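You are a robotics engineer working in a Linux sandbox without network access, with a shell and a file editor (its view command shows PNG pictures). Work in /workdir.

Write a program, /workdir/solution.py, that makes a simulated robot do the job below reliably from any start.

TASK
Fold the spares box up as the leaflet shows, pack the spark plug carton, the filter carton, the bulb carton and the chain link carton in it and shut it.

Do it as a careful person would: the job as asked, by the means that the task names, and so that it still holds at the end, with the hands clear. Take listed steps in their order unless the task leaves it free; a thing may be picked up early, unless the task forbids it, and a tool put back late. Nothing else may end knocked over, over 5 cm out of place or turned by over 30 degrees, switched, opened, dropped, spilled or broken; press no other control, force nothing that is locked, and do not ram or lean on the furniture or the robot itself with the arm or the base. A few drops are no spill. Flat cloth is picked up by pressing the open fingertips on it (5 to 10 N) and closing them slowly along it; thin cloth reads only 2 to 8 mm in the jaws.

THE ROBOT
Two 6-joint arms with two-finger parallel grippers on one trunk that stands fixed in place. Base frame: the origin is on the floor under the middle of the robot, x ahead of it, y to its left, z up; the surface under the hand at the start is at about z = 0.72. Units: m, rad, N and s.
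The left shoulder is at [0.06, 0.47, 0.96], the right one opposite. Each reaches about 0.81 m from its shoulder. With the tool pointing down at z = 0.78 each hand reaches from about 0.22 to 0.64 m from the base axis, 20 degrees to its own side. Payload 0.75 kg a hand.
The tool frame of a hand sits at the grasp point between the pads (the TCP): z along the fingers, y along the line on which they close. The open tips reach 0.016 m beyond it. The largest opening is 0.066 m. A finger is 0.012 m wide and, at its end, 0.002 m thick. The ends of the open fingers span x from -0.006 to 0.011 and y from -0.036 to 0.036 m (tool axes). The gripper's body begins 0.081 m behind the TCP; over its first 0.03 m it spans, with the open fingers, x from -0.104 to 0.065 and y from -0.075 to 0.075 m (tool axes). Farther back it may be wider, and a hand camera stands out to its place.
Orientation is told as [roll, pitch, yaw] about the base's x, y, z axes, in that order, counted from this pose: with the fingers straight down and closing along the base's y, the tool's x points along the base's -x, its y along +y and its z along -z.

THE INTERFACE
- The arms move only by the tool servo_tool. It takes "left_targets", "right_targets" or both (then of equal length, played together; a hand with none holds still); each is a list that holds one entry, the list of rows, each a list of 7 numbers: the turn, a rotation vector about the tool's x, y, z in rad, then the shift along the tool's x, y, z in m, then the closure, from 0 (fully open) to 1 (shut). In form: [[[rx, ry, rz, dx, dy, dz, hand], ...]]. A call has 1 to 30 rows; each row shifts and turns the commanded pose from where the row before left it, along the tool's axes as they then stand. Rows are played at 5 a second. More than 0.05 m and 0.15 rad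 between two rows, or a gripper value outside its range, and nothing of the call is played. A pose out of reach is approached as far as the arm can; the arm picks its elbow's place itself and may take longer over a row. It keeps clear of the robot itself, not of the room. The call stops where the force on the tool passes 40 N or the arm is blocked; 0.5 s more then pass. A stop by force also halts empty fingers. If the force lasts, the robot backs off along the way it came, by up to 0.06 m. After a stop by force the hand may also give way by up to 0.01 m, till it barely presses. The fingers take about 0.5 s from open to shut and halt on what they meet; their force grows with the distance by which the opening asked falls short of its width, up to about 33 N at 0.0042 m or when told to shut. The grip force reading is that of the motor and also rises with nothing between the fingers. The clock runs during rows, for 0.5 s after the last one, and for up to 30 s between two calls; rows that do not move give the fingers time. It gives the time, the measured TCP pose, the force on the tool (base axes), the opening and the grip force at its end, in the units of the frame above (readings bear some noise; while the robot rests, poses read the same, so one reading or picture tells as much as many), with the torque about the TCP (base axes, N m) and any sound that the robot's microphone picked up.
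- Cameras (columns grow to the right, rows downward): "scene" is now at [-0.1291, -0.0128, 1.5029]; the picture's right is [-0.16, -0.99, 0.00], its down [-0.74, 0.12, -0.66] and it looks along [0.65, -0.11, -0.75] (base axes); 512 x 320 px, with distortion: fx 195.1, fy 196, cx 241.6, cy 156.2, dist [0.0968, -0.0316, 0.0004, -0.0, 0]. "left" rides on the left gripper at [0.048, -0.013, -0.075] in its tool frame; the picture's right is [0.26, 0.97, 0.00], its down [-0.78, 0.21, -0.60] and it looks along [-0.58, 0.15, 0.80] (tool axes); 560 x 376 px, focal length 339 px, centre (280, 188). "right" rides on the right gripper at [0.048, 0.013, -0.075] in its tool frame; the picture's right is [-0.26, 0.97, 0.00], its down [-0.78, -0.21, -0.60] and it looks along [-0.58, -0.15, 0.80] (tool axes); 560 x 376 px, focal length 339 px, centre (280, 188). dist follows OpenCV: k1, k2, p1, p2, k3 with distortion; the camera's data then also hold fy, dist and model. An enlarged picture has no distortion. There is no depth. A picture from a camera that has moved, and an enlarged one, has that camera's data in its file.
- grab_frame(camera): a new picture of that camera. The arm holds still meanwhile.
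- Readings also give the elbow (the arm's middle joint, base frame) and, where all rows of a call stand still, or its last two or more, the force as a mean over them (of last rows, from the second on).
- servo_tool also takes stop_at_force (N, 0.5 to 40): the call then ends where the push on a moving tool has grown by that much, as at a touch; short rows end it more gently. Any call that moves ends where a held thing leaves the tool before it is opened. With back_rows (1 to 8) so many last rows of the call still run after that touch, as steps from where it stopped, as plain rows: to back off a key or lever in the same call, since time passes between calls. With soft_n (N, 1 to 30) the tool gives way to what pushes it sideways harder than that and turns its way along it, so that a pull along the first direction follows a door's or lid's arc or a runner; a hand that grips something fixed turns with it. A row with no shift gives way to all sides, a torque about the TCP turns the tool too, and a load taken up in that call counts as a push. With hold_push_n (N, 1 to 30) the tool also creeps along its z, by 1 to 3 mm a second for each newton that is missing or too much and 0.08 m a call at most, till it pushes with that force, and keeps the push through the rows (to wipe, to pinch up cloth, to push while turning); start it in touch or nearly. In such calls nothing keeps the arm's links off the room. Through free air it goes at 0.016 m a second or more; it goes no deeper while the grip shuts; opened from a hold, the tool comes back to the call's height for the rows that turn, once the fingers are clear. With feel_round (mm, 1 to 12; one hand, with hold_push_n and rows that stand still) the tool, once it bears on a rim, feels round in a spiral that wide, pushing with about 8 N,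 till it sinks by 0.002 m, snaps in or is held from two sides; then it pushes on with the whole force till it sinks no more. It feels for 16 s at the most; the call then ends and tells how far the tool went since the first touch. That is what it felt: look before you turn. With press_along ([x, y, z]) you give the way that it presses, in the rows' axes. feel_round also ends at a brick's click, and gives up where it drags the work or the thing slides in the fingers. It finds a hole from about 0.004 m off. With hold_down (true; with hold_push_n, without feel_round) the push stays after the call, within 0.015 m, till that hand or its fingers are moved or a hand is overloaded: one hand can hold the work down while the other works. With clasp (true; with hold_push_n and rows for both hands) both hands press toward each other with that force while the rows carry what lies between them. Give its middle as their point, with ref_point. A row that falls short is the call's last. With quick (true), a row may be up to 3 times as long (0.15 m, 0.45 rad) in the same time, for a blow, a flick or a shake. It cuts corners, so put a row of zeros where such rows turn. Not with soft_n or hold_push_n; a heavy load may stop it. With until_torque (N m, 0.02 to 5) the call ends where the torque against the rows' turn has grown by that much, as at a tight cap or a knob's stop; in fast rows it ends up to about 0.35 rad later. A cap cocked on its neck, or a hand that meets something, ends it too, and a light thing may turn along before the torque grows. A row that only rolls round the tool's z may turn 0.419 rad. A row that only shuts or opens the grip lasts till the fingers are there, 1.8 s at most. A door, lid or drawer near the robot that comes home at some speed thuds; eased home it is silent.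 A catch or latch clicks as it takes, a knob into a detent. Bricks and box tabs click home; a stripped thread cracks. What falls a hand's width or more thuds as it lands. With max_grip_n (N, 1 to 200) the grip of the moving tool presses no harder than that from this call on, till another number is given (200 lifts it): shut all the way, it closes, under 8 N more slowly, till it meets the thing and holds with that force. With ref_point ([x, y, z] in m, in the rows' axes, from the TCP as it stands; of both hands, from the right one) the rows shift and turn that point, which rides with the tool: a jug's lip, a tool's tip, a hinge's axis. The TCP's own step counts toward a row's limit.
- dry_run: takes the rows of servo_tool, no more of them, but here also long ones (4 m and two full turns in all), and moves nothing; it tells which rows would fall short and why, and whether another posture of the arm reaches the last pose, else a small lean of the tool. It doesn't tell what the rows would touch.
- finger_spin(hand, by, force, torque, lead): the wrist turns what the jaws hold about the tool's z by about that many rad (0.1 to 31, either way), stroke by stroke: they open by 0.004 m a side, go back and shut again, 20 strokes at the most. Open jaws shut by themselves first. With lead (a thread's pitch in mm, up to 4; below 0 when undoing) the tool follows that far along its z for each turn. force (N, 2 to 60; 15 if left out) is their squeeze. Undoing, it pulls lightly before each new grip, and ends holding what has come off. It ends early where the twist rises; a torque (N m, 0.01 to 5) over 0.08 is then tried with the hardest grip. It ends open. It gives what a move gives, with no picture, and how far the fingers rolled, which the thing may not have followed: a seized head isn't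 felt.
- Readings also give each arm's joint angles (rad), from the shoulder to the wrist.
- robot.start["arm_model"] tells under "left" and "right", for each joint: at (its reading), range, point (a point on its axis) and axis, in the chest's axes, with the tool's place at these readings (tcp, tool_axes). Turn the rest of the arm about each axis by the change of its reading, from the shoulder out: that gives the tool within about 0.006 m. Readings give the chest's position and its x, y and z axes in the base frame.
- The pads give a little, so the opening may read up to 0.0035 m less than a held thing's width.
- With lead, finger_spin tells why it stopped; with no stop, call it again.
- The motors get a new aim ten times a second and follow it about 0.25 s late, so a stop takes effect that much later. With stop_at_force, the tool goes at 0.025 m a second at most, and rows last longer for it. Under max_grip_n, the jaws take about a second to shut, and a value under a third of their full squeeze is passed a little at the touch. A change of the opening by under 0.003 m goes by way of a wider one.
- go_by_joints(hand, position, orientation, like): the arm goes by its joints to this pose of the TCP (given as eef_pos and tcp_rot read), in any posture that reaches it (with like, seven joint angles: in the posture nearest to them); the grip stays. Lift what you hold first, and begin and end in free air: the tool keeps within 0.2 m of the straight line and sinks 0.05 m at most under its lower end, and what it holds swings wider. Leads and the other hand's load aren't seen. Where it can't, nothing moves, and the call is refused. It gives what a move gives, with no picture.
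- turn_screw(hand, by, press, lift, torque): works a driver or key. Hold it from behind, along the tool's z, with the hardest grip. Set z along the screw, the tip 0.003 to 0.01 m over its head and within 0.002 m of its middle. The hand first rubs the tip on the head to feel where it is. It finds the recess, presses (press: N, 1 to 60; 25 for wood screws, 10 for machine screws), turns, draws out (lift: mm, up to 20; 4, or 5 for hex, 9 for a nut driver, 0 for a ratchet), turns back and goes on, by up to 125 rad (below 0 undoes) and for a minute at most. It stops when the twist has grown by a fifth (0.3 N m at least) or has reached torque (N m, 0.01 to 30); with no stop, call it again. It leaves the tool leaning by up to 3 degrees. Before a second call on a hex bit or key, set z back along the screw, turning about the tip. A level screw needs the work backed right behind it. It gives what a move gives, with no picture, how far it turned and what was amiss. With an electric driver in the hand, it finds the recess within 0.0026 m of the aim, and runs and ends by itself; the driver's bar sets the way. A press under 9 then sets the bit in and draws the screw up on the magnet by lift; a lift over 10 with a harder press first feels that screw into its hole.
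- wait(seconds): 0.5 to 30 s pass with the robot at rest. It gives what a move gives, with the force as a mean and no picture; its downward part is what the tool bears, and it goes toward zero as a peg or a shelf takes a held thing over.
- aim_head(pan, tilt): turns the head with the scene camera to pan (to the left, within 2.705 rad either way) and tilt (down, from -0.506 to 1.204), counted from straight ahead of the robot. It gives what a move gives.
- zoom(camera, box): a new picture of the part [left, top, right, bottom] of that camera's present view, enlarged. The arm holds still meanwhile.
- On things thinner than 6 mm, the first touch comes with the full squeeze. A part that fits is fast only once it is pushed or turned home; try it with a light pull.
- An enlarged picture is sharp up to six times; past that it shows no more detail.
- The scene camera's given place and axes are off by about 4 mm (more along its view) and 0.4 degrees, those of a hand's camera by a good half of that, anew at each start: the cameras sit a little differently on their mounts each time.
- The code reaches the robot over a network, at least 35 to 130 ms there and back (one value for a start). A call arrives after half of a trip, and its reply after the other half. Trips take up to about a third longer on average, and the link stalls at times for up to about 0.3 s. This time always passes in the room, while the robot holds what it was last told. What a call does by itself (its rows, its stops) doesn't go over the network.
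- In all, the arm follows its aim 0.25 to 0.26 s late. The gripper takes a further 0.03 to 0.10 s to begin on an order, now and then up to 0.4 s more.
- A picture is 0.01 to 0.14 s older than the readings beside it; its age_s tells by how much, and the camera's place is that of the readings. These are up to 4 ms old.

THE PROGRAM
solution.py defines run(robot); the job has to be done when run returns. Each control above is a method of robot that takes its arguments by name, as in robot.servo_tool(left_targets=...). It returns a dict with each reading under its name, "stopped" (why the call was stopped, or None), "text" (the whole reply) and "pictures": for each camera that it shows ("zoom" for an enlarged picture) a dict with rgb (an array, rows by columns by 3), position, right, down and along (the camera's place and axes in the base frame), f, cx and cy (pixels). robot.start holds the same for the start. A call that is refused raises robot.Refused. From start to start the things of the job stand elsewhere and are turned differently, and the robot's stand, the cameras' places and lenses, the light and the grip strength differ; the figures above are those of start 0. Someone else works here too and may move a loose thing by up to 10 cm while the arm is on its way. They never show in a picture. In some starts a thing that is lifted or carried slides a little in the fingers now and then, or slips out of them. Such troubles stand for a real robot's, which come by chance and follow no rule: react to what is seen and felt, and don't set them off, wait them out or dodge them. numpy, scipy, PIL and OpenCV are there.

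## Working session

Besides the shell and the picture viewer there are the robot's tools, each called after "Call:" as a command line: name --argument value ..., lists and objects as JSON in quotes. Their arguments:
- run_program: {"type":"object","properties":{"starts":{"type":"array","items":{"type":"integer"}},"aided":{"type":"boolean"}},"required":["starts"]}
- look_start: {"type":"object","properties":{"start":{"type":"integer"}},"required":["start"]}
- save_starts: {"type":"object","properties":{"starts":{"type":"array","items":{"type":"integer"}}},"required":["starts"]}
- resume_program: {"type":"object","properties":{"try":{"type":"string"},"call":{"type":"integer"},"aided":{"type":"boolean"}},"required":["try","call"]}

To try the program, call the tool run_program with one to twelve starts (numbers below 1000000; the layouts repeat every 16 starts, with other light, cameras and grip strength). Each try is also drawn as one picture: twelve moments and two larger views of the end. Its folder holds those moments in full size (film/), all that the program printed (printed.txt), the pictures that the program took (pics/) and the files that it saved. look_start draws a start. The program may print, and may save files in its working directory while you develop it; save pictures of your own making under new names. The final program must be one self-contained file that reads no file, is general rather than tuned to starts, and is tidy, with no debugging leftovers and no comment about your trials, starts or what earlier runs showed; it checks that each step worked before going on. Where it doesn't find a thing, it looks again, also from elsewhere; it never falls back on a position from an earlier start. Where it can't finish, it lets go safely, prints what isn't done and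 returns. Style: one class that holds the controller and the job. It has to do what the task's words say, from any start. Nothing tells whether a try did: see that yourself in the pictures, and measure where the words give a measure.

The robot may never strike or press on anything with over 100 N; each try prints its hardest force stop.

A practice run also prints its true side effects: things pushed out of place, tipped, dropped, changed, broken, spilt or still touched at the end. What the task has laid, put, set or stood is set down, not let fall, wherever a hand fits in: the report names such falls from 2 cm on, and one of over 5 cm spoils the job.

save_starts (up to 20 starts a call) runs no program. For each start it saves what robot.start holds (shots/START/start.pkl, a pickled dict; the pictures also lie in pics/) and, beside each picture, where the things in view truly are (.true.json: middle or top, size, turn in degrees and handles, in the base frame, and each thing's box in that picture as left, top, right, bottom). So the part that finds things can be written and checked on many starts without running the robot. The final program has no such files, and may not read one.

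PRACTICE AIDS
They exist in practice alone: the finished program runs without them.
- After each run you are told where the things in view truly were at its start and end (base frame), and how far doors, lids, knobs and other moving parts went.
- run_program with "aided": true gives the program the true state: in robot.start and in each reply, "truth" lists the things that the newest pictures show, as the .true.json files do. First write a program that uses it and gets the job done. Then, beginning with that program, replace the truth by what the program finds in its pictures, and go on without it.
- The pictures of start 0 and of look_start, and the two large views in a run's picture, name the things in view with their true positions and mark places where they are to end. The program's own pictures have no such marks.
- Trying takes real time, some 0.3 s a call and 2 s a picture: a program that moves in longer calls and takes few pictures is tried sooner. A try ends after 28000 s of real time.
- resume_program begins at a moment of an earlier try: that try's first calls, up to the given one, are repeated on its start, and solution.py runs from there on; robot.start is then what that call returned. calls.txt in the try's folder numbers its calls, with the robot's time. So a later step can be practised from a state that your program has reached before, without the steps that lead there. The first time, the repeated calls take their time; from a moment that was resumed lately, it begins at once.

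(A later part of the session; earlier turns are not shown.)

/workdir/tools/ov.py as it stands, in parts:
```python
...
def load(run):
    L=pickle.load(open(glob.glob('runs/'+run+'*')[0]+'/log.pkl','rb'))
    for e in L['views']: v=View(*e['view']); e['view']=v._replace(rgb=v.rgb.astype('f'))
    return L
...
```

```bash
cd /workdir && cat src/common.py
```

```text
def G(p,R,w=OPEN,F=(0,0,0)): return Goal(pose(p,R),w,np.r_[F,0,0,0])
def survey(x,left=True):
    x.loud=False
    x.swing('left',pose([330,400,1000],hand_axes(90))); x.swing('right',pose([330,-580,1020],hand_axes(90)))
    sc=x.find_blank(); B=box_frame(x.estimate); x.tag='cal'
    V=[x.scene_view(carry(B,[0,30,0]),4.5)]
    b=bearing(B[:3,3]-SHOULDER['left'])
    if left:
        for r,db,cl,ln in ((470,0,90,0),(520,8,50,10),(500,-8,130,5)):
            p=SHOULDER['left']+[r*cos(b+db),r*sin(b+db),-70]
            x.go('left',G(p,hand_axes(b+cl,b+180,ln)),rest=1,speed=220); V.append(x.hand_view('left'))
        x.go('left',G([330,400,1000],hand_axes(90)),speed=220)
    for p,cl,tw,ln in (((0,20,170),0,90,10),((-20,30,150),50,180,20),((0,60,170),90,0,0),((40,30,150),130,0,20),((0,20,170),180,90,10)):
        try:
            x.go('right',x.at(p,hand_axes(cl-90,tw,ln),OPEN),rest=1,speed=220); V.append(x.hand_view('right'))
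        except Trouble as e: print(e)
    E=x.calibrate(V); e=x.estimate
    print('place',e[:3],[round(float(np.median(abs(x.misfit([v],[k],e)))),2) for v,k in zip(V,E)])
    x.loud=True
def ang(x,n): return x.robot.truth.get('spares box '+n,{'now':30})['now']
SN={1:'right',-1:'left'}
def back(x,d,up,w=None,a='right'):
    g=x.goal[a]; return Goal(pose([0,0,up],np.eye(3))@g.pose@pose([0,0,-d],np.eye(3)),g.opening if w is None else w,0*g.wrench)
def st(x,a='right'): return 'w %.1f g %.0f Fz %.0f dz %.1f |'%(x.opening(a),x.reply[a+'_gripper_force'],x.reply[a+'_ft_force'][2],(x.tip(a)-x.goal[a].pose)[2,3])

def goal_at(frame,point,axes,opening,finger=0.,press=0.):
    axes=frame[:3,:3]@axes; lever=finger*axes[:,1]; force=np.array([0,0,-press])
    return Goal(pose(carry(frame,point)-lever,axes),opening,np.r_[force,np.cross(lever,force)])
def crease(name,along):
    p=PANELS[name]; u=p.outward; o=p.hinge*np.abs(u)+np.abs(u[[1,0,2]])*along+[0,0,CARD/2]
    return pose(o,about([0,0,1],bearing(u)))
def place(B,gs,flip):
    return [Goal(B@g.pose@pose([0,0,0],turn_z(np.pi*flip)),g.opening,(g.wrench.reshape(2,3)@B[:3,:3].T).ravel()) for g in gs]
def margin(arm,gs):
    m=[]
    for g in gs:
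        q=solve_arm(arm,g.pose)
        if q is None or q[4]<0: q=solve_arm(arm,g.pose,np.pi*np.sign(-q[3])) if q is not None else None
        if q is None: return -999
        m.append(min(body_gap(hand_cloud(g))-20,100*(q[4]-.25),100*(2.2-abs(q[3])),100*(3.05-abs(q[5])),50*(q[2]-.4)))
    return min(m)
def start(x,gs,arm='right'):
    B=box_frame(x.estimate); m=[margin(arm,place(B,gs,f)) for f in (0,1)]; x.flip[arm]=int(np.argmax(m))
    if max(m)<0: raise Trouble('cannot %s %s'%(arm,[[int(margin(arm,[g])) for g in place(B,gs,f)] for f in (0,1)]))
    x.travel(arm,place(B,gs,x.flip[arm])[0])
def do(x,gs,arm='right',**k):
    if not x.go(arm,*place(box_frame(x.estimate),gs,x.flip[arm]),**k) and len(gs)>1: raise Trouble('stopped')
def C(F,u,w,lean,opening,finger=0.,press=0.): return goal_at(F,[u,0,w],hand_axes(0,180,lean),opening,finger,press)
def A(F,a,r,lean,opening,up=0,press=0.): return C(F,r*cos(a),r*sin(a)+up,lean,opening,0,press)
def real(x): return bool(x.reply['text'])
def slit(x,s):
    F=crease(('side',s),86)
    land=[C(F,57,110,-8,60,30),C(F,57,14,-8,60,30)]
    slide=[C(F,57,-1.4,-8,60,30),C(F,57,-1.4,-8,60,30,5),C(F,44,-1.4,-8,60,30,5),C(F,-13,.4,-2,60,-30,10),C(F,-13,.4,-2,60,-30,19)]
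    shut=[C(F,2.4,.4,-2,34,-21.5,18)]; roll=[C(F,2.4,.4,20,34,-21.5,16),C(F,2.4,1.4,53,34,-21.5,10)]
    off=[C(F,2.4,2.4,53,60,-30),C(F,-2,30,45,66,-33),C(F,-2,100,0,66,-33)]
    for k in range(3):
        start(x,land+slide+roll+off); do(x,land); do(x,slide,speed=50); do(x,shut,rest=3); a=st(x)
        if x.opening('right')>37 or not real(x): break
        x.go('right',back(x,0,100)); x.peek('miss '+a,upd=True)
    else: raise Trouble('slit')
    do(x,roll,speed=50); do(x,off,speed=100); x.peek('slit done '+a,upd=True)
def T(F,a,r,lean,w,press=0,du=0): return C(F,r*cos(a)+1.4*sin(a)+du,r*sin(a)-1.4*cos(a),lean,w,w/2,press)
def fold(x,name,along,a0,a1,length,hold=10,out=35,top=132,dz=0):
    F=crease(name,along); g=max(a0,90-out); rest=.62*a1-4.3; r=length-14
    come=[A(F,a0,length+10,g-90,40,80+dz),A(F,a0,length-2,g-90,40,18+dz),A(F,a0,length-10,g-90,40,dz)]
    shut=[A(F,(a0+g)/2,r,g-90,22,dz),A(F,g,r,g-90,0,dz)]
    roll=[A(F,a,r,a-90,0,0,3) for a in np.linspace(g,top,6)]
    push=[T(F,top,r,top-90,8,5),T(F,top+4,r,top-100,20,7),T(F,top+8,r,top-112,32,8),T(F,(top+8+a1)/2,r,12,32,8),T(F,a1,r,3,32,8)]
    off=[T(F,135,r,3,32,2),T(F,115,r,3,32),T(F,rest,r,0,32,0,8),T(F,rest,r+70,0,32,0,10)]
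    start(x,come+shut+roll+push+off); do(x,come,speed=100); do(x,shut,speed=50,rest=3); a=st(x)
    if real(x) and not 1<x.opening('right')<8: x.peek(a); raise Trouble('grip')
    do(x,roll,speed=60); x.peek('rolled '+a+st(x),F[:3,3]); do(x,push,speed=60,rest=1); x.hold('right',hold); x.peek('pushed '+st(x),F[:3,3]); do(x,off,speed=70); x.peek('released',F[:3,3],upd=True)
def shift(x,gs,target,arm='right',speed=80,lift=0):
    e=x.estimate.copy(); P=[]
    for p in np.linspace(e[PLACE],target,int(abs(e[2]-target[2])/10)+2): e[PLACE]=p; P+=place(pose([0,0,lift],np.eye(3))@box_frame(e),gs[-1:],x.flip[arm])
    x.go(arm,*P,speed=speed); x.estimate[PLACE]=target
def start2(x,gs,target,arm='right'):
    e=x.estimate.copy(); e[PLACE]=target; D=np.linalg.inv(box_frame(x.estimate))@box_frame(e); e[PLACE]=(e[PLACE]+x.estimate[PLACE])/2
    start(x,gs+place(D,gs,0)+place(np.linalg.inv(box_frame(x.estimate))@box_frame(e),gs,0),arm)
def drag(x,xy):
    I=np.eye(4); g=lambda z,F: goal_at(I,[-30,-30,z],hand_axes(0),66,0,F); t=np.r_[xy,x.estimate[2]]
    start2(x,[g(110,0),g(2,10)],t); do(x,[g(15,0)]); do(x,[g(2,0),g(2,10)],speed=50); shift(x,[g(2,10)],t); do(x,[g(110,0)]); x.peek('dragged',upd=True)
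def relocate(x,point,closing,target,top=110,lift=2):
    I=np.eye(4); g=lambda z,w: goal_at(I,[*point,z],hand_axes(closing),w)
    start2(x,[g(top,40),g(20,40)],target); do(x,[g(20,40)]); do(x,[g(20,0)],rest=3); a=st(x); shift(x,[g(20,0)],target,lift=lift); do(x,[g(20,0),g(20,36),g(20,36),g(top,36)]); x.peek('moved '+a,upd=True)
def ear(x,s,e,hold=12,end=143,press=24,extra=20):
    out=np.array([0,e,0.]); inn=np.array([-s,0,0.]); H=np.array([s*86.6,e*68.4,0]); I=np.eye(4)
    n=lambda p:-cos(p)*inn+sin(p)*out; An=H+43*(sin(end)*inn+cos(end)*out)-1.5*n(end)
    g=lambda p,w,z,F,t=6: goal_at(I,An+[0,0,z],hand_axes(bearing(n(p)),bearing(-n(p)),t),w,-w/2,F)
    come=[g(44,66,110,0),g(44,66,14,0)]; down=[g(44,66,2,0),g(44,66,2,press)]; end+=extra
    sweep=[g(p,w,2,press,t) for p,w,t in zip(np.linspace(44,end,20),[66,66,66,66,66,62,58,54,50,46,42,38,34,30,26,22,18,14,9,4],[6]*14+[5,4,4,3,2,2])]
    off=[g(end-5,24,2,12),g(end-15,46,2,12),g(end-30,66,2,12),g(end-30,66,4,0),g(end-30,66,110,0)]
    start(x,come+sweep+off); do(x,come); do(x,down,speed=50); do(x,sweep,speed=80,rest=1); x.hold('right',hold); x.peek('pinched '+st(x),H); do(x,off,speed=100); x.peek('ear done',upd=True)
def chain(L,a):
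    t=np.cumsum(a); return (np.array(L)*cos(t)).sum(),(np.array(L)*sin(t)).sum(),t[-1]
def front_up(x,inward=60):
    F=crease('front',0); r=31; l=-54; d=101-r
    def Lw(a,w,dz=0): return C(F,101*cos(a)+d*sin(l),101*sin(a)-d*cos(l)-1.4+dz,l,w,w/2)
    come=[C(F,48,110,-10,66,-33),C(F,48,8,-20,66,-33),C(F,30,6,l,66,-33),Lw(0,66,-7)]
    shut=[Lw(a,d*np.tan(np.radians(36-a))+3) for a in (0,9,18,27)]+[A(F,36,r,l,0)]
    roll=[A(F,a,r,a-90,0,0,3) for a in (40,60,75,92)]
    off=[A(F,75,r,-15,0),A(F,58,r,-32,0),A(F,52,r+2,-38,24),A(F,52,115,-38,30),A(F,52,115,0,30,40)]
    start(x,come+shut+roll+off); do(x,come,speed=100); x.peek('front at',F[:3,3]); do(x,shut,speed=40,rest=3); x.peek('front grip '+st(x),F[:3,3]); do(x,roll[:2],speed=60)
    shift(x,roll[:2],x.estimate[PLACE]+np.r_[box_frame(x.estimate)[:2,1]*inward,0]); do(x,roll[2:],speed=60); x.hold('right',10); x.peek('front up '+st(x),F[:3,3]); do(x,off,speed=90); x.peek('front released',upd=True)
def front_roll(x,a0,top=66):
    F=crease('front',0); r=32; L=[48,6.9,r]
    def H(a,w,dr=0,up=0,P=0): u,z,t=chain([48,6.9,r+dr],a); return C(F,u,z+up,t-90,w,0,P)
    def Tp(a,l,w,f,P=6,du=0): u,z,t=chain(L,a); return C(F,u+1.4*sin(t)+du,z-1.4*cos(t),l,w,f*w/2,P)
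    h=(top+2)/2; come=[H((a0,0,0),44,30,30),H((a0,0,0),44,22),H((a0,0,0),44)]; shut=[H((a0,0,0),0)]
    roll=[H(a,0,0,0,3) for a in ((70,5,5),(86,12,12),(88,24,24),(88,h,h))]
    push=[Tp((88,h+1,h+1),top,10,1,5,-1),Tp((88,h+3,h+3),top-10,24,1,6,-2),Tp((88,h+6,h+6),top-25,28,1,7,-3),Tp((88,44,44),15,24,1,7,-4),Tp((88,46,46),-12,18,1,7,-5)]
    swap=[Tp((88,46,46),-12,9,1,7,-5),Tp((88,46,46),-12,0,1,7,-5),Tp((88,46,46),14,0,1,7,-5)]+[Tp((88,46,46),14,w,-1,7,-6) for w in (8,16,24,32,40,48,56)]
    down=[Tp((88,52,52),6,56,-1,7,-7),Tp((88,58,58),0,48,-1,7,-7),Tp((89,64,64),0,36,-1,7,-7)]
    pinch=[Tp((90,a,a),0,w,-1,P,-7) for a,w,P in ((68,32,6),(72,28,5),(76,24,4),(80,20,3),(84,16,2),(87,12,1),(90,7,0))]
    off=[C(F,-10,19,0,30),C(F,-10,110,0,30)]
    start(x,come+roll+push+swap+down+pinch+off); do(x,come,speed=100); do(x,shut,rest=3); a=st(x)
    if real(x) and not 1<x.opening('right')<8: x.peek(a); raise Trouble('grip')
    for n,g in (('roll',roll),('push',push),('swap',swap),('down',down),('pinch',pinch)):
        do(x,g,speed=55,rest=1); x.peek(n+' '+st(x),F[:3,3]+[0,0,30],7)
    do(x,off); x.peek('front done',upd=True)
def hinged(name,a):
    p=PANELS[name]; R=about([p.outward[1],-p.outward[0],0],a); return pose(p.hinge-R@p.hinge,R)
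def pitch(x,top,rest,hold=10):
    F=crease('front',0); M=lambda w,z: C(F,-3.5,z,0,w); P=lambda a,w=0,z=22: place(hinged('back',-a),[M(w,z)],0)[0]
    up=[P(a) for a in np.linspace(0,top,int(top/10)+2)]
    start(x,[M(40,110)]+up); do(x,[M(40,22)]); do(x,[M(0,22)],rest=3); a=st(x); do(x,up,speed=80); x.hold('right',hold); x.peek('pitched '+a+st(x),(0,70,30),4)
    do(x,up[::-1],speed=80); do(x,[M(40,22),M(40,22),M(40,110)]); x.peek('pitch done',(0,70,30),4,upd=True)
def solve_all(arm, tips):
    axes = tips[..., :3, :3]
    wrist = tips[..., :3, 3] - axes @ (TIP + [0, 0, HAND]) - SHOULDER[arm]
    bend = np.arccos(np.clip(((wrist ** 2).sum(-1) - UPPER_ARM ** 2 - FOREARM ** 2) / (2 * UPPER_ARM * FOREARM), -1, 1))
    waist = np.arctan2(wrist[..., 1], wrist[..., 0])
    pitch = (np.arctan2(np.hypot(wrist[..., 0], wrist[..., 1]), wrist[..., 2]) + bend - np.arctan2(FOREARM * np.sin(bend), UPPER_ARM + FOREARM * np.cos(bend)))
    c, s, cp, sp = (f(a)[..., None] for a in (waist, pitch) for f in (np.cos, np.sin))
    out, y = c * axes[..., 0, :] + s * axes[..., 1, :], c * axes[..., 1, :] - s * axes[..., 0, :]
    x, z = cp * out - sp * axes[..., 2, :], sp * out + cp * axes[..., 2, :]
    return np.stack([waist, pitch - bend - UPPER_ARM_SKEW, bend + UPPER_ARM_SKEW, np.arctan2(y[..., 2], x[..., 2]), np.arccos(np.clip(z[..., 2], -1, 1)), np.arctan2(z[..., 1], -z[..., 0])], -1)
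def edge(x,name,along,L,b,top=146,a1=0,d=12,l=-50,hold=12):
    F=crease(name,along); Fb=hinged('back',b)@F; r=L-d; g=90+l
    def Lw(a,w,dz=0,dd=0): return C(Fb,L*cos(a)+(d-dd)*sin(l),L*sin(a)-(d-dd)*cos(l)-1.4+dz,l,w,w/2)
    come=[Lw(0,36,90,35),Lw(0,36,-2,35),Lw(0,36,-10,6)]
    shut=[Lw(a,d*np.tan(np.radians(g-a))+k) for a,k in ((0,14),(0,4),(g/2,3))]+[A(Fb,g,r,l,0)]
    roll=[A(F,a,r,a-90,0,0,3) for a in np.linspace(g+8,top,7)]
    push=[T(F,top,r,top-90,10,7),T(F,top+4,r,45,14,8),T(F,top+10,r,30,18,9),T(F,top+16,r,15,20,9),T(F,a1,r,-3,20,11)] if a1 else []
    rest=.62*(a1 or top)-4.3
    if a1: off=[T(F,150,r,0,30,3),T(F,135,r,0,30,0,6),T(F,115,r,0,40,0,14),T(F,90,r+15,0,50,0,14),T(F,90,r+90,0,50,0,14)]
    else: off=[A(F,a,r,a-90,0) for a in np.linspace(top,rest,4)[1:]]+[A(Fb,rest,r,rest-90,0),A(Fb,rest,r,rest-90,30),A(Fb,rest,r,rest-90,30),A(Fb,rest,r+70,rest-90,30)]
    if x is None: return come+shut+roll+push+off
    start(x,come+shut+roll+push+off); do(x,come,speed=100); do(x,shut,speed=40,rest=3); x.peek('edge grip '+st(x),Fb[:3,3])
    if real(x) and not 1<x.opening('right')<8: raise Trouble('grip')
    do(x,roll,speed=60)
    if a1: x.peek('rolled '+st(x),F[:3,3]); do(x,push,speed=55,rest=1)
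    x.hold('right',hold); x.peek('held '+st(x),F[:3,3]); do(x,off,speed=70); x.peek('released',(0,120,20),3.5,upd=True)
def pitch(x,top,hold=12,press=5):
    F=crease('front',0); M=lambda w,z: C(F,-3.5,z,0,w); P=lambda a,p: place(hinged('back',-a),[M(0,22)],0)[0]._replace(wrench=np.r_[0,0,-p,0,0,0.])
    up=[P(a,press) for a in np.linspace(0,top,int(top/10)+2)]
    if x is None: return [M(40,110)]+up
    start(x,[M(40,110)]+up); do(x,[M(40,22)]); do(x,[M(0,22)],rest=3); a=st(x); do(x,up,speed=80); x.hold('right',hold); x.peek('pitched '+a+st(x),(0,70,30),3.5)
    do(x,[g._replace(wrench=g.wrench/2) for g in up[::-1]],speed=80); do(x,[M(40,22),M(40,22),M(40,110)]); x.peek('pitch done',(0,70,30),3.5,upd=True)
def close(x,b0,c0,s=1,d=35,hold=20):
    Lf=lambda b1,b2: hinged('back',b1)@hinged('lid',b2)@crease('tuck',80*s)
    def H(b1,b2,w=0,P=0,u=-d): return C(Lf(b1,b2),u,19,-90,w,0,P)
    def Ap(b1,b2,l,w,P): return C(Lf(b1,b2),-d,-1.4,l-b1-b2,w,w/2,P)
    come=[H(b0,c0,66,0,90),H(b0,c0,66)]; roll=[H(*b,0,2) for b in ((b0+8,c0),(66,14),(80,20),(87,27),(90,35),(90,51))]
    push=[Ap(90,51,51,44,1),Ap(90,52,46,54,1),Ap(90,55,32,66,1),Ap(90,62,18,66,1),Ap(90,72,5,66,1),Ap(90,80,0,66,1),Ap(90,91,-6,66,6)]
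    off=[Ap(90,85,-6,66,0),Ap(90,75,-6,66,0),Ap(90,62,-6,66,0)]
    if x is None: return come+roll+push+off
    start(x,come+roll+push+off); do(x,come,speed=100); do(x,[H(b0,c0)],rest=3); x.peek('lid grip '+st(x),(0,70,60),3.5)
    for g in (roll,push[:3],push[3:5],push[5:]):
        if real(x) and (x.opening('right')<37 or (x.tip('right')-x.goal['right'].pose)[2,3]>8): raise Trouble('grip')
        do(x,g,speed=60); x.peek('lid '+st(x),(0,0,80),4.5)
    x.hold('right',hold)
    for g in off: do(x,[g],speed=40,rest=4); x.peek('lid left',(0,0,80),4.5)
def raise_lid(x,b=4.5):
    Ff=crease('front',0); Lp=lambda z,P: C(Ff,-85,z,-42,0,0,P); F=crease('back',0)
    Lo=lambda r,a,dz=0: C(F,r*cos(a),r*sin(a)+dz,-55,66,33)
    come=[Lo(215,1,110),Lo(215,1,2),Lo(169,1)]; up=[Lo(r,a) for r,a in ((169,4),(168,20),(166,35),(160,50),(154,65),(150,80),(150,97))]
    off=[Lo(150,80),Lo(152,65),Lo(156,50),Lo(160,33),Lo(230,27),Lo(260,35)]
    start(x,come+up+off); start(x,[Lp(120,0),Lp(1.4,12)],'left'); do(x,[Lp(15,0)],'left'); do(x,[Lp(1.4,0),Lp(1.4,10)],'left',speed=50)
    do(x,come,speed=100); x.peek('under '+st(x,'left'),(0,110,30),3); do(x,up,speed=90); x.hold('right',8); x.peek('raised '+st(x),(0,70,80),3)
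    do(x,off,speed=100); do(x,[Lp(120,0)],'left'); x.peek('raise done',(0,70,50),3,upd=True)
def shut(x,b,t=105,r=22):
    Ff=crease('front',0); F=crease('back',0); Lf=lambda b2: hinged('back',89)@hinged('lid',b2)@crease('tuck',0)
    S=lambda u,z,l=-45,w=0: C(Ff,u,z,l,w); Up=lambda r,a,z=0,l=-55: C(F,r*cos(a),r*sin(a)+z,l,66,-33)
    def Bp(b2,t,l,w=None,du=0):
        u,z=r*cos(t)+1.4*sin(t),r*sin(t)-1.4*cos(t); w=w or (z+1.4)/sin(l+91-b2); return C(Lf(b2),u+du,z,l-89-b2,w,-w/2)
    def Ap(b2,l,w,P=0): return C(Lf(b2),-26,-1.4,l-89-b2,w,w/2,P)
    stop=[S(25,110),S(25,25),S(5,25)]; come=[Up(260,b-4),Up(165,b-7)]
    sweep=[Up(165,b),Up(160,60),Up(150,80),Up(140,96),Up(75,120,48,-52),Up(60,137,48,-48),C(F,2,31,-45,66,33)]
    to=[S(35,25),S(45,80,-30,56),Bp(58,58,22,56,15)]; fold=[Bp(58,58,22,52),Bp(60,75,22,46),Bp(62,90,22,40),Bp(64,t,22)]
    down=[Bp(71,t,28),Bp(78,t,34)]; home=[Ap(79,20,44),Ap(79,15,60),Ap(92,15,60,8)]
    if x is None: return dict(right=come+sweep,left=stop+to+fold+down+home)
    start(x,come+sweep); start(x,stop+to+fold+down+home,'left'); do(x,stop,'left',speed=100); do(x,come,speed=100)
    def pk(n): x.peek(n+' '+st(x)+st(x,'left'),(0,0,60),4.5)
    do(x,sweep[:4],speed=80); pk('swept'); do(x,sweep[4:],speed=60); pk('straddle')
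    if real(x) and ang(x,'lid')<48: raise Trouble('sweep')
    for n,g in (('to',to),('fold',fold),('down',down),('home',home)): do(x,g,'left',speed=60,rest=1); pk(n)
    x.hold('left',15); do(x,[C(F,30,60,-45,66,33),C(F,60,150,-45,66,33)])
    for g in (Ap(85,15,60),Ap(72,15,60),Ap(55,15,60)): do(x,[g],'left',speed=40,rest=3); pk('left')
    x.hold('left',28); x.go('left',x.goal['left']); pk('later')
def front_pitch(x,s=1,top=90,hold=12,press=5,a=85):
    H=np.array([s*86.6,68.4,0]); u=np.array([-s*sin(a),cos(a),0]); I=np.eye(4)
    M=lambda w,z: goal_at(I,H+38*u+[0,0,z],hand_axes(bearing(u)+90),w); N=goal_at(I,[s*48.6,68.4,24],hand_axes(90 if s<0 else 270),0)
    up=[place(hinged('front',-t),[N],0)[0]._replace(wrench=np.r_[0,0,-press,0,0,0.]) for t in np.linspace(0,top,int(top/10)+2)]
    if x is None: return [M(40,110)]+up
    start(x,[M(40,110)]+up); do(x,[M(40,24)]); do(x,[M(0,24)],rest=3); a=st(x); do(x,up[:5],speed=80); x.peek('half '+a+st(x),(0,-70,60),3); do(x,up[5:],speed=80); x.hold('right',hold); x.peek('pitched '+st(x),(0,-70,60),3)
    do(x,[g._replace(wrench=g.wrench/2) for g in up[::-1]],speed=80); do(x,[M(40,24),M(40,24),M(40,110)]); x.peek('pitch done',(0,-70,30),3.5,upd=True)
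def front_roll(x,a0,top=66):
    F=crease('front',0); r=32; L=[48,6.9,r]
    def H(a,w,dr=0,up=0,P=0): u,z,t=chain([48,6.9,r+dr],a); return C(F,u,z+up,t-90,w,0,P)
    def Tp(a,l,w,f,P=6,du=0): u,z,t=chain(L,a); return C(F,u+1.4*sin(t)+du,z-1.4*cos(t),l,w,f*w/2,P)
    h=(top+2)/2; come=[H((a0,0,0),44,30,30),H((a0,0,0),44,22),H((a0,0,0),44)]; shut=[H((a0,0,0),0)]
    roll=[H(a,0,0,0,3) for a in ((70,5,5),(86,12,12),(88,24,24),(88,h,h))]
    push=[Tp((88,h+1,h+1),top,10,1,5,-1),Tp((88,h+3,h+3),top-10,24,1,6,-2),Tp((88,h+6,h+6),top-25,28,1,7,-3),Tp((88,44,44),15,24,1,7,-4),Tp((88,46,46),-12,18,1,7,-5)]
    swap=[Tp((88,46,46),-12,9,1,7,-5),Tp((88,46,46),-12,0,1,7,-5),Tp((88,46,46),14,0,1,7,-5)]+[Tp((88,46,46),14,w,-1,7,-6) for w in (8,16,24,32,40,48,56)]
    down=[Tp((88,52,52),6,56,-1,7,-7),Tp((88,58,58),0,48,-1,7,-7),Tp((89,64,64),0,36,-1,7,-7)]
    O=lambda w,z: C(F,-3,z,0,w,w/2)
    pinch=[O(28,27),O(28,11)]; pinch2=[C(F,-11,12,0,0)]*4; click=[C(F,-9,11,0,0),C(F,-9,10,7,0,0,5)]
    off=[C(F,-10,19,0,30),C(F,-10,110,0,30)]
    if x is None: return come+roll+push+swap+down+pinch+click+off
    start(x,come+roll+push+swap+down+pinch+off); do(x,come,speed=100); do(x,shut,rest=3); a=st(x)
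    if real(x) and not 1<x.opening('right')<8: x.peek(a); raise Trouble('grip')
    for n,g in (('roll',roll),('push',push),('swap',swap),('pinch',down+pinch+pinch[-1:]+pinch2),('click',click)):
        do(x,g,speed=55,rest=1); x.peek(n+' '+st(x),F[:3,3]+[0,0,30],7)
    do(x,off); x.peek('front done',upd=True)
def ear(x,s,e,hold=10,end=146,press=24,peeks=False):
    out=np.array([0,e,0.]); inn=np.array([-s,0,0.]); H=np.array([s*86.6,e*68.4,0]); I=np.eye(4)
    n=lambda p:-cos(p)*inn+sin(p)*out; d=lambda p: sin(p)*inn+cos(p)*out; An=H+44*d(end)-1.5*n(end)
    def g(p,w,z,F,t=4,k=0): v=-t*n(p)-k*d(p); return goal_at(I,An+[0,0,z],hand_axes(bearing(n(p)),bearing(v),np.linalg.norm(v)),w,-w/2,F)
    come=[g(44,66,110,0,4,20),g(44,66,14,0,4,20)]; down=[g(44,66,3.5,0,4,20),g(44,66,3.5,press,4,20)]
    sweep=[g(p,w,2+k/14,press,t,k) for p,w,t,k in ((60,66,4,20),(80,60,4,14),(100,48,5,8),(120,34,5,0),(136,20,4,0),(end+3,4,2,0))]
    off=[g(end-8,24,2,14),g(end-20,46,2,14),g(end-36,66,2,12),g(end-36,66,4,0),g(end-36,66,110,0)]
    if x is None: return come+sweep+off
    start(x,come+sweep+off); do(x,come); do(x,down,speed=50)
    if peeks:
        for q in sweep[:-1]: do(x,[q],speed=80); x.peek('sweep '+st(x),H)
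    do(x,sweep[-1:] if peeks else sweep,speed=80,rest=1); x.hold('right',hold); x.peek('pinched '+st(x),H); do(x,off,speed=100); x.peek('ear done',upd=True)
def front_roll(x,a0,P=14,r=20):
    F=crease('front',0)
    def H(a,w,dr=0,up=0,P=0): u,z,t=chain([48,6.9,r+dr],a); return C(F,u,z+up,t-90,w,0,P)
    def Tp(a,r,l,w,f,P=4,du=0): u,z,t=chain([48,6.9,r],a); return C(F,u+1.4*sin(t)+du,z-1.4*cos(t),l,w,f*w/2,P)
    come=[H((a0,0,0),44,42,30),H((a0,0,0),44,34),H((a0,0,0),44)]; shut=[H((a0,0,0),0)]
    roll=[H(a,0,0,0,p) for a,p in (((70,5,5),3),((87,12,12),4),((89,16,15),P),((90,28,20),P),((90,46,20),P))]
    push=[Tp((90,48,20),r,66,10,1,6),Tp((90,52,20),r,56,30,1,6,-1),Tp((90,58,20),r,41,38,1,6,-2),Tp((90,68,20),r,15,38,1,6,-3),Tp((90,74,20),r,-8,34,1,6,-3)]
    swap=[Tp((90,74,20),r,-8,14,1,6,-3),Tp((90,74,20),r,4,14,1,6,-3),Tp((90,76,20),r+14,16,14,-1,4,-4),Tp((90,76,20),r+14,16,56,-1,4,-5)]
    down=[Tp((89,84,20),r+14,8,56,-1,4,-6),Tp((89,92,24),r+14,0,50,-1,4,-6),Tp((89,95,33),r+14,0,38,-1,4,-6)]
    O=lambda w,z: C(F,-3,z,0,w,w/2)
    pinch=[O(34.5,26),O(31,24),O(27.5,22),O(27.5,4)]; pinch2=[C(F,-11,6,0,0)]*4; click=[C(F,-9,5,0,0),C(F,-9,4,8,0,0,5)]
    off=[C(F,-10,14,0,20),C(F,-24,16,0,66),C(F,-24,110,0,66)]
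    if x is None: return come+roll+push+swap+down+pinch+click+off
    start(x,come+roll+push+swap+down+pinch+off); do(x,come,speed=100); do(x,shut,rest=3); a=st(x)
    if real(x) and not 1<x.opening('right')<8: x.peek(a); raise Trouble('grip')
    for n,g in (('roll',roll),('push',push),('swap',swap),('pinch',down+pinch+pinch[-1:]+pinch2),('click',click)):
        do(x,g,speed=55,rest=1); x.peek(n+' '+st(x),F[:3,3]+[0,0,30],7)
    do(x,off); x.peek('front done',upd=True)
```

```bash
cd /workdir
cat tools/maps.py tools/where.py tools/show.py tools/ov.py tools/top.py tools/end.py tools/calls.py tools/mont.py; ls shots/0 shots/0/pics; cat shots/0/pics/000_scene.true.json | head -c 3000
```

```text
import sys,json,glob; sys.path.insert(0,'src')
from kin import *
from PIL import Image
def proj(c,P):
    d=P-c['position']; z=d@c['along']; x=d@c['right']/z; y=d@c['down']/z; r2=x*x+y*y; k=1+c['dist'][0]*r2+c['dist'][1]*r2*r2
    return c['cx']+c['f']*x*k-.5, c['cy']+c['fy']*y*k-.5
S=380; out=[]
for s in range(16):
    c=pickle.load(open(f'shots/{s}/start.pkl','rb'))['pictures']['scene']
    ys,xs=np.meshgrid(0.5-np.arange(int(1.15*S))/S,0.85-np.arange(int(.75*S))/S)
    u,v=proj(c,np.stack([xs,ys,0*xs+.72],-1)); im=cv2.remap(c['rgb'],u.astype('f'),v.astype('f'),cv2.INTER_CUBIC)
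    px=lambda x,y:(int((.5-y)*S),int((.85-x)*S))
    for r in (.6,.7): cv2.circle(im,px(.06,.47),int(r*S),(255,0,0),1)
    cv2.circle(im,px(.06,-.47),int(.6*S),(0,0,255),1)
    for x in np.arange(.2,.85,.1):
        for y in np.arange(-.6,.5,.1): cv2.circle(im,px(x,y),2 if abs(y)<.01 else 1,(0,255,0),-1)
    cv2.putText(im,str(s),(5,20),0,.7,(255,255,0),2); out.append(im)
    X=np.arange(.05,.3,.001); u,v=proj(c,np.stack([X,0*X-.2,0*X+.833],-1)); g=cv2.remap(c['rgb'].astype('f'),u[None].astype('f'),v[None].astype('f'),1)[0,:,0]; print(s,X[np.argmax(np.diff(g))].round(3),end='; ')
Image.fromarray(np.vstack([np.hstack(out[i:i+4]) for i in range(0,16,4)])).save('tmp/m.png')
"""where.py LAYOUT 'expr;expr' [lid] : feasible box poses for op goal lists"""
import sys; sys.path.insert(0,'src')
from lib import *
exec(open('src/common.py').read())
W={15:(589,(568,10)),6:(474,(392,158))}[int(sys.argv[1])]; n=np.array([.7146,-.6995,0]); LF=pose([*W[1],720],about([0,0,1],43.7))
P=np.array([(x,y,a) for x in range(220,600,20) for y in range(-520,60,20) for a in range(-40,300,10)],float)
B=np.array([box_frame(p) for p in P])
def leaf(p): return block_gap((p-LF[:3,3])@LF[:3,:3],[0,-190,0],[420,0,265]).min(-1)
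out=np.array([(s*x,y,0) for s in (1,-1) for x,y in ((90,-75),(90,0),(90,70),(90,160),(122,170),(122,230),(70,292),(0,292),(0,-75))])
mv=lambda B,p: np.einsum('nij,mj->nmi',B[:,:3,:3],np.array(p,float))+B[:,None,:3,3]
def ok(gs,lid,arm='right'):
    if isinstance(gs,dict): return np.min([ok(g,lid,a) for a,g in gs.items()],0)
    sup=[(s*70,y,0) for s in (1,-1) for y in ((10,250) if lid else (-60,60))]; d=mv(B,sup)@n; m=np.minimum(W[0]-d.max(1),d.min(1)-W[0]+400); m=np.minimum(m,leaf(mv(B,out))-20)
    R=[]
    for f in (0,1):
        G=place(np.eye(4),gs,f); q=solve_all(arm,B[:,None]@np.array([g.pose for g in G]))
        e=np.minimum(m,100*np.minimum(q-[-3,-1.8,.5,-2.2,.3,-3],[3,1.2,2.9,2.2,2.1,3]-q).min((1,2))); k=np.flatnonzero(e>0)
        if len(k): c=mv(B[k],np.vstack([hand_cloud(g)[::2] for g in G])); e[k]=np.minimum(e[k],np.minimum(body_gap(c)-22,leaf(c)-20))
        R.append(e)
    return np.max(R,0)
for ex in sys.argv[2].split(';'):
    e=ok(eval(ex),ex[:4] in('edge','pitc')); print(ex,(e>5).sum())
    print('  ',' '.join('%d:(%d,%d)%d/%d'%(a,*P[k][e[k].argmax()][:2],e[k].max(),(e[k]>5).sum()) for a in range(-40,300,20) for k in [P[:,2]==a] if e[k].max()>5))
"""show.py FROM TO [cols] [scale] [run] : montage of logged views with call numbers FROM..TO (or a comma list as FROM, TO=0)"""
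import sys,pickle,glob; sys.path.insert(0,'src')
from lib import *
from PIL import Image
a=sys.argv[1:]+[None]*3; R=glob.glob('runs/'+a[4]+'*')[0] if a[4] else sorted(glob.glob('runs/*'))[-1]; cols=int(a[2] or 3); sc=float(a[3] or .8)
L=pickle.load(open(R+'/log.pkl','rb'))['views']
pick=[int(k) for k in a[0].split(',')] if a[1]=='0' else range(int(a[0]),int(a[1])+1)
W,H=int(512*sc),int(320*sc); out=[]
for e in L:
    if e['n'] in pick:
        im=cv2.resize(e['view'][1],(W,H),interpolation=cv2.INTER_AREA if sc<1 else cv2.INTER_CUBIC); t='%d %s'%(e['n'],e['tag'])
        cv2.putText(im,t,(3,14),0,.5,(0,0,0),3); cv2.putText(im,t,(3,14),0,.5,(255,255,0),1); out.append(im)
out+=[0*out[0]]*(-len(out)%cols)
Image.fromarray(np.vstack([np.hstack(out[i:i+cols]) for i in range(0,len(out),cols)])).save('tmp/m.png'); print(R)
import sys,pickle,glob; sys.path.insert(0,'src'); sys.path.insert(0,'tools')
from mock import *
from PIL import Image
np.set_printoptions(precision=1, suppress=True, linewidth=200)
def load(run):
    L=pickle.load(open(glob.glob('runs/'+run+'*')[0]+'/log.pkl','rb'))
    for e in L['views']: v=View(*e['view']); e['view']=v._replace(rgb=v.rgb.astype('f'))
    return L
def draw(v,est,sc=2,w=None):
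    im=cv2.resize(v.rgb.astype('uint8'),None,fx=sc,fy=sc,interpolation=cv2.INTER_CUBIC); C=camera_pose(v,est)
    px=lambda P:np.clip((project(v,C,P)+.5)*sc*16-8,-1e6,1e6).astype(np.int32)
    for F,p in zip(panel_frames(est),PANELS.values()):
        for a,b in zip(p.outline,np.roll(p.outline,1,0)):
            P=carry(F,np.linspace(a,b,12)+[0,0,1.4]); P=P[(P-C[:3,3])@C[:3,2]>10]
            if len(P)>1: cv2.polylines(im,[px(P)],False,(0,80,255),1,cv2.LINE_AA,4)
    for a in (w or {}):
        T=tip_pose(a,v.joints[a]+est[OFFSETS[a]])
        for s in (1,-1): cv2.polylines(im,[px(carry(T,[[-5,s*w[a]/2,0],[5,s*w[a]/2,0],[5,s*(w[a]/2+2),0],[-5,s*(w[a]/2+2),0]]))],True,(0,255,0),1,cv2.LINE_AA,4)
    return im
import sys; sys.path.insert(0,'tools')
from ov import *
L=load(sys.argv[1]); b=BoxPacker(Mock(0)); b.estimate=L['est']; v=[e for e in L['views'] if e['n']==int(sys.argv[2])][0]['view']
t=np.nan_to_num(b.top_view(v,[150,-700],[800,250],0,1))[::-1,::-1].astype('uint8').copy()
for x in range(200,800,100):
    for y in range(-600,300,100): cv2.circle(t,(249-y,799-x),2,(0,255,0),-1); cv2.putText(t,'%d,%d'%(x/100,y/100),(252-y,799-x),0,.35,(0,255,0))
Image.fromarray(t).save('tmp/m.png')
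import sys,glob
from PIL import Image
R=glob.glob('runs/'+sys.argv[1]+'*')[0] if sys.argv[1:] else sorted(glob.glob('runs/*'))[-1]
im=Image.open(R+'/film.png'); im.crop((0,600,1280,1000)).save('tmp/m.png')
"""calls.py RUN FROM TO: tracking errors of logged servo calls"""
import sys; sys.path.insert(0,'tools')
from ov import *
L=pickle.load(open(glob.glob('runs/'+sys.argv[1]+'*')[0]+'/log.pkl','rb')); e=L['est']
for c in L['calls']:
    if int(sys.argv[2])<=c['n']<=int(sys.argv[3]):
      for a in c['arms']:
        m=-1 if a=='left' else 1; r=c['r']; q=np.array(r[a+'_joint angles'])[[0,1,3,4,5,6]]*[m,1,1,m,1,m]+e[OFFSETS[a]]; g=c['goal'][a]
        print(c['n'],a[0],'q',c['aim'][a],'dq',np.round(1000*(q-c['aim'][a])).astype(int),'tr',c['trend'][a].round().astype(int),'err',(tip_pose(a,q)-g[0])[:3,3],'F',r[a+'_ft_force'],-g[2][2],'w %.1f'%(1000*r[a+'_opening']))
import sys
from PIL import Image, ImageDraw
def mont(files, out, cols=3, scale=1.0, label=True):
    ims=[Image.open(f).convert('RGB') for f in files]
    w=int(max(i.width for i in ims)*scale); h=int(max(i.height for i in ims)*scale)
    rows=(len(ims)+cols-1)//cols
    M=Image.new('RGB',(w*cols,h*rows))
    for k,(i,f) in enumerate(zip(ims,files)):
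        i=i.resize((int(i.width*scale),int(i.height*scale)),Image.LANCZOS)
        if label:
            d=ImageDraw.Draw(i); t='/'.join(f.split('/')[-3::2]); d.rectangle([0,0,6*len(t)+4,12],fill=(0,0,0)); d.text((2,0),t,fill=(255,255,0))
        M.paste(i,((k%cols)*w,(k//cols)*h))
    M.save(out)
if __name__=='__main__':
    mont(sys.argv[4:],sys.argv[1],int(sys.argv[2]),float(sys.argv[3]))
shots/0:
pics
start.pkl

shots/0/pics:
000_left.json
000_left.png
000_left.true.json
000_right.json
000_right.png
000_right.true.json
000_scene.json
000_scene.png
000_scene.true.json
{"time_s": 0.0, "things": [{"name": "spares box", "centre": [0.462, -0.184, 0.721], "size": [0.173, 0.143, 0.003], "yaw": 158.0, "tilt": 0, "foot_top_z": [0.72, 0.723], "box": [237, 156, 271, 186]}, {"name": "spark plug carton", "centre": [0.457, 0.036, 0.731], "size": [0.085, 0.024, 0.022], "yaw": -154.0, "tilt": 0, "foot_top_z": [0.72, 0.742], "box": [204, 166, 217, 182]}, {"name": "spares box inside", "top": [0.461, -0.186, 0.723], "size": [0.146, 0.106], "yaw": 158.0}, {"name": "filter carton", "centre": [0.521, 0.143, 0.731], "size": [0.06, 0.032, 0.022], "yaw": 33.0, "tilt": 0, "foot_top_z": [0.72, 0.742], "box": [182, 160, 194, 173]}, {"name": "bulb carton", "centre": [0.68, 0.291, 0.73], "size": [0.045, 0.028, 0.02], "yaw": -55.0, "tilt": 0, "foot_top_z": [0.72, 0.74], "box": [155, 143, 164, 152]}, {"name": "chain link carton", "centre": [0.606, 0.201, 0.729], "size": [0.04, 0.03, 0.018], "yaw": 35.0, "tilt": 0, "foot_top_z": [0.72, 0.738], "box": [172, 151, 182, 160]}, {"name": "spares box right side", "centre": [0.359, -0.143, 0.721], "moves": "turns", "axis": [0.37, 0.93, 0.0], "pivot": [0.382, -0.152, 0.721], "now": 0.0, "shut_open": [90.0, 0.0], "box": [235, 180, 266, 194]}, {"name": "spares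 box right front ear", "centre": [0.396, -0.053, 0.721], "handles": [[0.408, -0.033, 0.721]], "moves": "turns", "axis": [0.93, -0.37, 0.0], "pivot": [0.384, -0.08, 0.721], "now": -0.0, "shut_open": [90.0, 0.0], "box": [224, 179, 238, 188]}, {"name": "spares box right back ear", "centre": [0.324, -0.232, 0.721], "handles": [[0.32, -0.252, 0.721]], "moves": "turns", "axis": [-0.93, 0.37, 0.0], "pivot": [0.333, -0.206, 0.721], "now": 0.0, "shut_open": [90.0, 0.0], "box": [264, 186, 277, 196]}, {"name": "spares box front wall", "centre": [0.498, -0.095, 0.721], "moves": "turns", "axis": [0.93, -0.37, 0.0], "pivot": [0.489, -0.118, 0.721], "now": -0.0, "shut_open": [90.0, 0.0], "box": [228, 164, 241, 180]}, {"name": "spares box wall top", "centre": [0.508, -0.07, 0.721], "moves": "turns", "axis": [0.93, -0.37, 0.0], "pivot": [0.507, -0.073, 0.721], "now": -0.0, "shut_open": [90.0, 0.0]}, {"name": "spares box inner wall", "centre": [0.518, -0.045, 0.721], "handles": [[0.524, -0.03, 0.721]], "moves": "turns", "axis": [0.93, -0.37, 0.0], "pivot": [0.509, -0.067, 0.721], "now": -0.0, "shut_open": [90.0, 0.0], "box": [217, 153, 230, 177]}, {"name": "spares box back wall", "centre": [0.426, -0.273, 0.721], "moves": "turns", "axis": [-0.93, 0.37, 0.0], "pivot": [0.435, -0.251, 0.721], "now": -0.0, "shut_open": [90.0, 0.0], "box": [267, 158, 280, 187]}, {"name": "spares box right lid wing", "centre": [0.299, -0.323, 0.721], "handles": [[0.282, -0.328, 0.721]], "moves": "turns", "axis": [0.37, 0.93, 0.0], "pivot": [0.317, -0.327, 0.721], "now": 0.0, "shut_open": [90.0, 0.0], "box": [278, 186, 305, 199]}, {"name": "spares box lid", "centre": [0.393, -0.357, 0.721], "moves": "turns", "axis": [-0.93, 0.37, 0.0], "pivot": [0.418, -0.295, 0.721], "now": -0.0, "shut_
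```

View /workdir/start0/pics/000_scene.png

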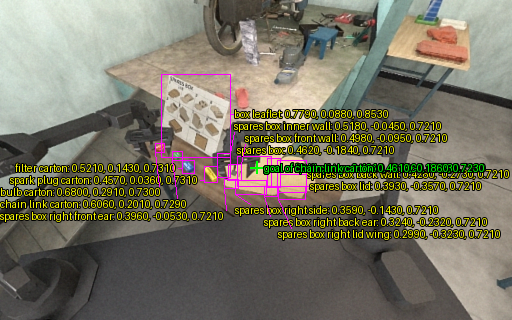

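```bash
cd /workdir && python tools/maps.py; echo; python - <<'E'
import json,glob
for s in range(16):
    tr={}
    for f in glob.glob(f'shots/{s}/pics/*.true.json'):
        for t in json.load(open(f))['things']: tr[t['name']]=t
    print(s,[(n.split()[0] if 'carton' in n else n,[int(1000*v) for v in t.get('centre',t.get('top'))[:2]],int(t['yaw'])) for n,t in tr.items() if 'yaw' in t and 'inside' not in n])
E
```

```text
0 0.234; 1 0.175; 2 0.176; 3 0.171; 4 0.216; 5 0.173; 6 0.181; 7 0.172; 8 0.184; 9 0.182; 10 0.18; 11 0.273; 12 0.178; 13 0.181; 14 0.179; 15 0.273; 
0 [('spares box', [462, -184], 158), ('spark', [457, 36], -154), ('filter', [521, 143], 33), ('bulb', [680, 291], -55), ('chain', [606, 201], 35), ('box leaflet', [779, 88], -136)]
1 [('spares box', [324, -259], 108), ('spark', [342, -25], 132), ('filter', [444, 63], 170), ('bulb', [539, 118], -125), ('chain', [615, 246], -96), ('box leaflet', [695, 30], -131)]
2 [('spares box', [372, -270], 114), ('spark', [615, 132], -135), ('filter', [500, 16], 162), ('bulb', [543, 187], 108), ('chain', [420, 72], 44)]
3 [('spares box', [290, -215], 115), ('spark', [428, 20], 77), ('filter', [569, 170], 24), ('bulb', [472, 201], -152), ('chain', [348, 43], -70), ('box leaflet', [676, 53], -135)]
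4 [('spares box', [362, -111], 105), ('spark', [506, 91], -42), ('filter', [537, 165], 7), ('bulb', [634, 230], 145), ('chain', [716, 310], 42)]
5 [('spares box', [322, -216], 113), ('spark', [456, -23], 132), ('filter', [522, 71], -119), ('bulb', [657, 146], -105), ('chain', [553, -5], -45), ('box leaflet', [746, -18], -135)]
6 [('spares box', [265, -197], 127), ('spark', [312, 63], -61), ('filter', [419, 124], 42), ('bulb', [505, 262], -142), ('chain', [425, 223], -63), ('box leaflet', [613, 90], -138)]
7 [('spares box', [363, -183], 166), ('spark', [530, 109], -149), ('filter', [582, 80], 47), ('bulb', [396, 74], 158), ('chain', [566, 208], 38)]
8 [('spares box', [368, -262], 147), ('spark', [537, 105], 174), ('filter', [611, 165], -70), ('bulb', [465, 58], -25), ('chain', [577, 236], 66)]
9 [('spares box', [398, -249], 130), ('spark', [655, 255], 82), ('filter', [399, 18], 152), ('bulb', [585, 215], 141), ('chain', [505, 34], -133)]
10 [('spares box', [308, -108], 153), ('spark', [428, 105], 58), ('filter', [488, 177], 163), ('bulb', [560, 134], -32), ('chain', [531, 263], -117)]
11 [('spares box', [389, -78], 121), ('spark', [490, 171], -122), ('filter', [587, 135], 105), ('bulb', [659, 181], 16), ('chain', [605, 259], -91)]
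12 [('spares box', [289, -202], 122), ('spark', [615, 136], 79), ('filter', [384, 13], -62), ('bulb', [453, 95], 11), ('chain', [545, 85], 80), ('box leaflet', [676, -18], -135)]
13 [('spares box', [377, -202], 115), ('spark', [456, 70], -25), ('filter', [499, 175], 35), ('bulb', [337, 35], -119), ('chain', [592, 186], 144)]
14 [('spares box', [360, -146], 157), ('spark', [498, 109], 107), ('filter', [634, 281], -87), ('bulb', [584, 138], 163), ('chain', [641, 173], 169)]
15 [('spares box', [487, -185], 144), ('spark', [494, 61], -153), ('filter', [563, 143], 45), ('bulb', [716, 280], 124), ('chain', [640, 278], 122)]
```

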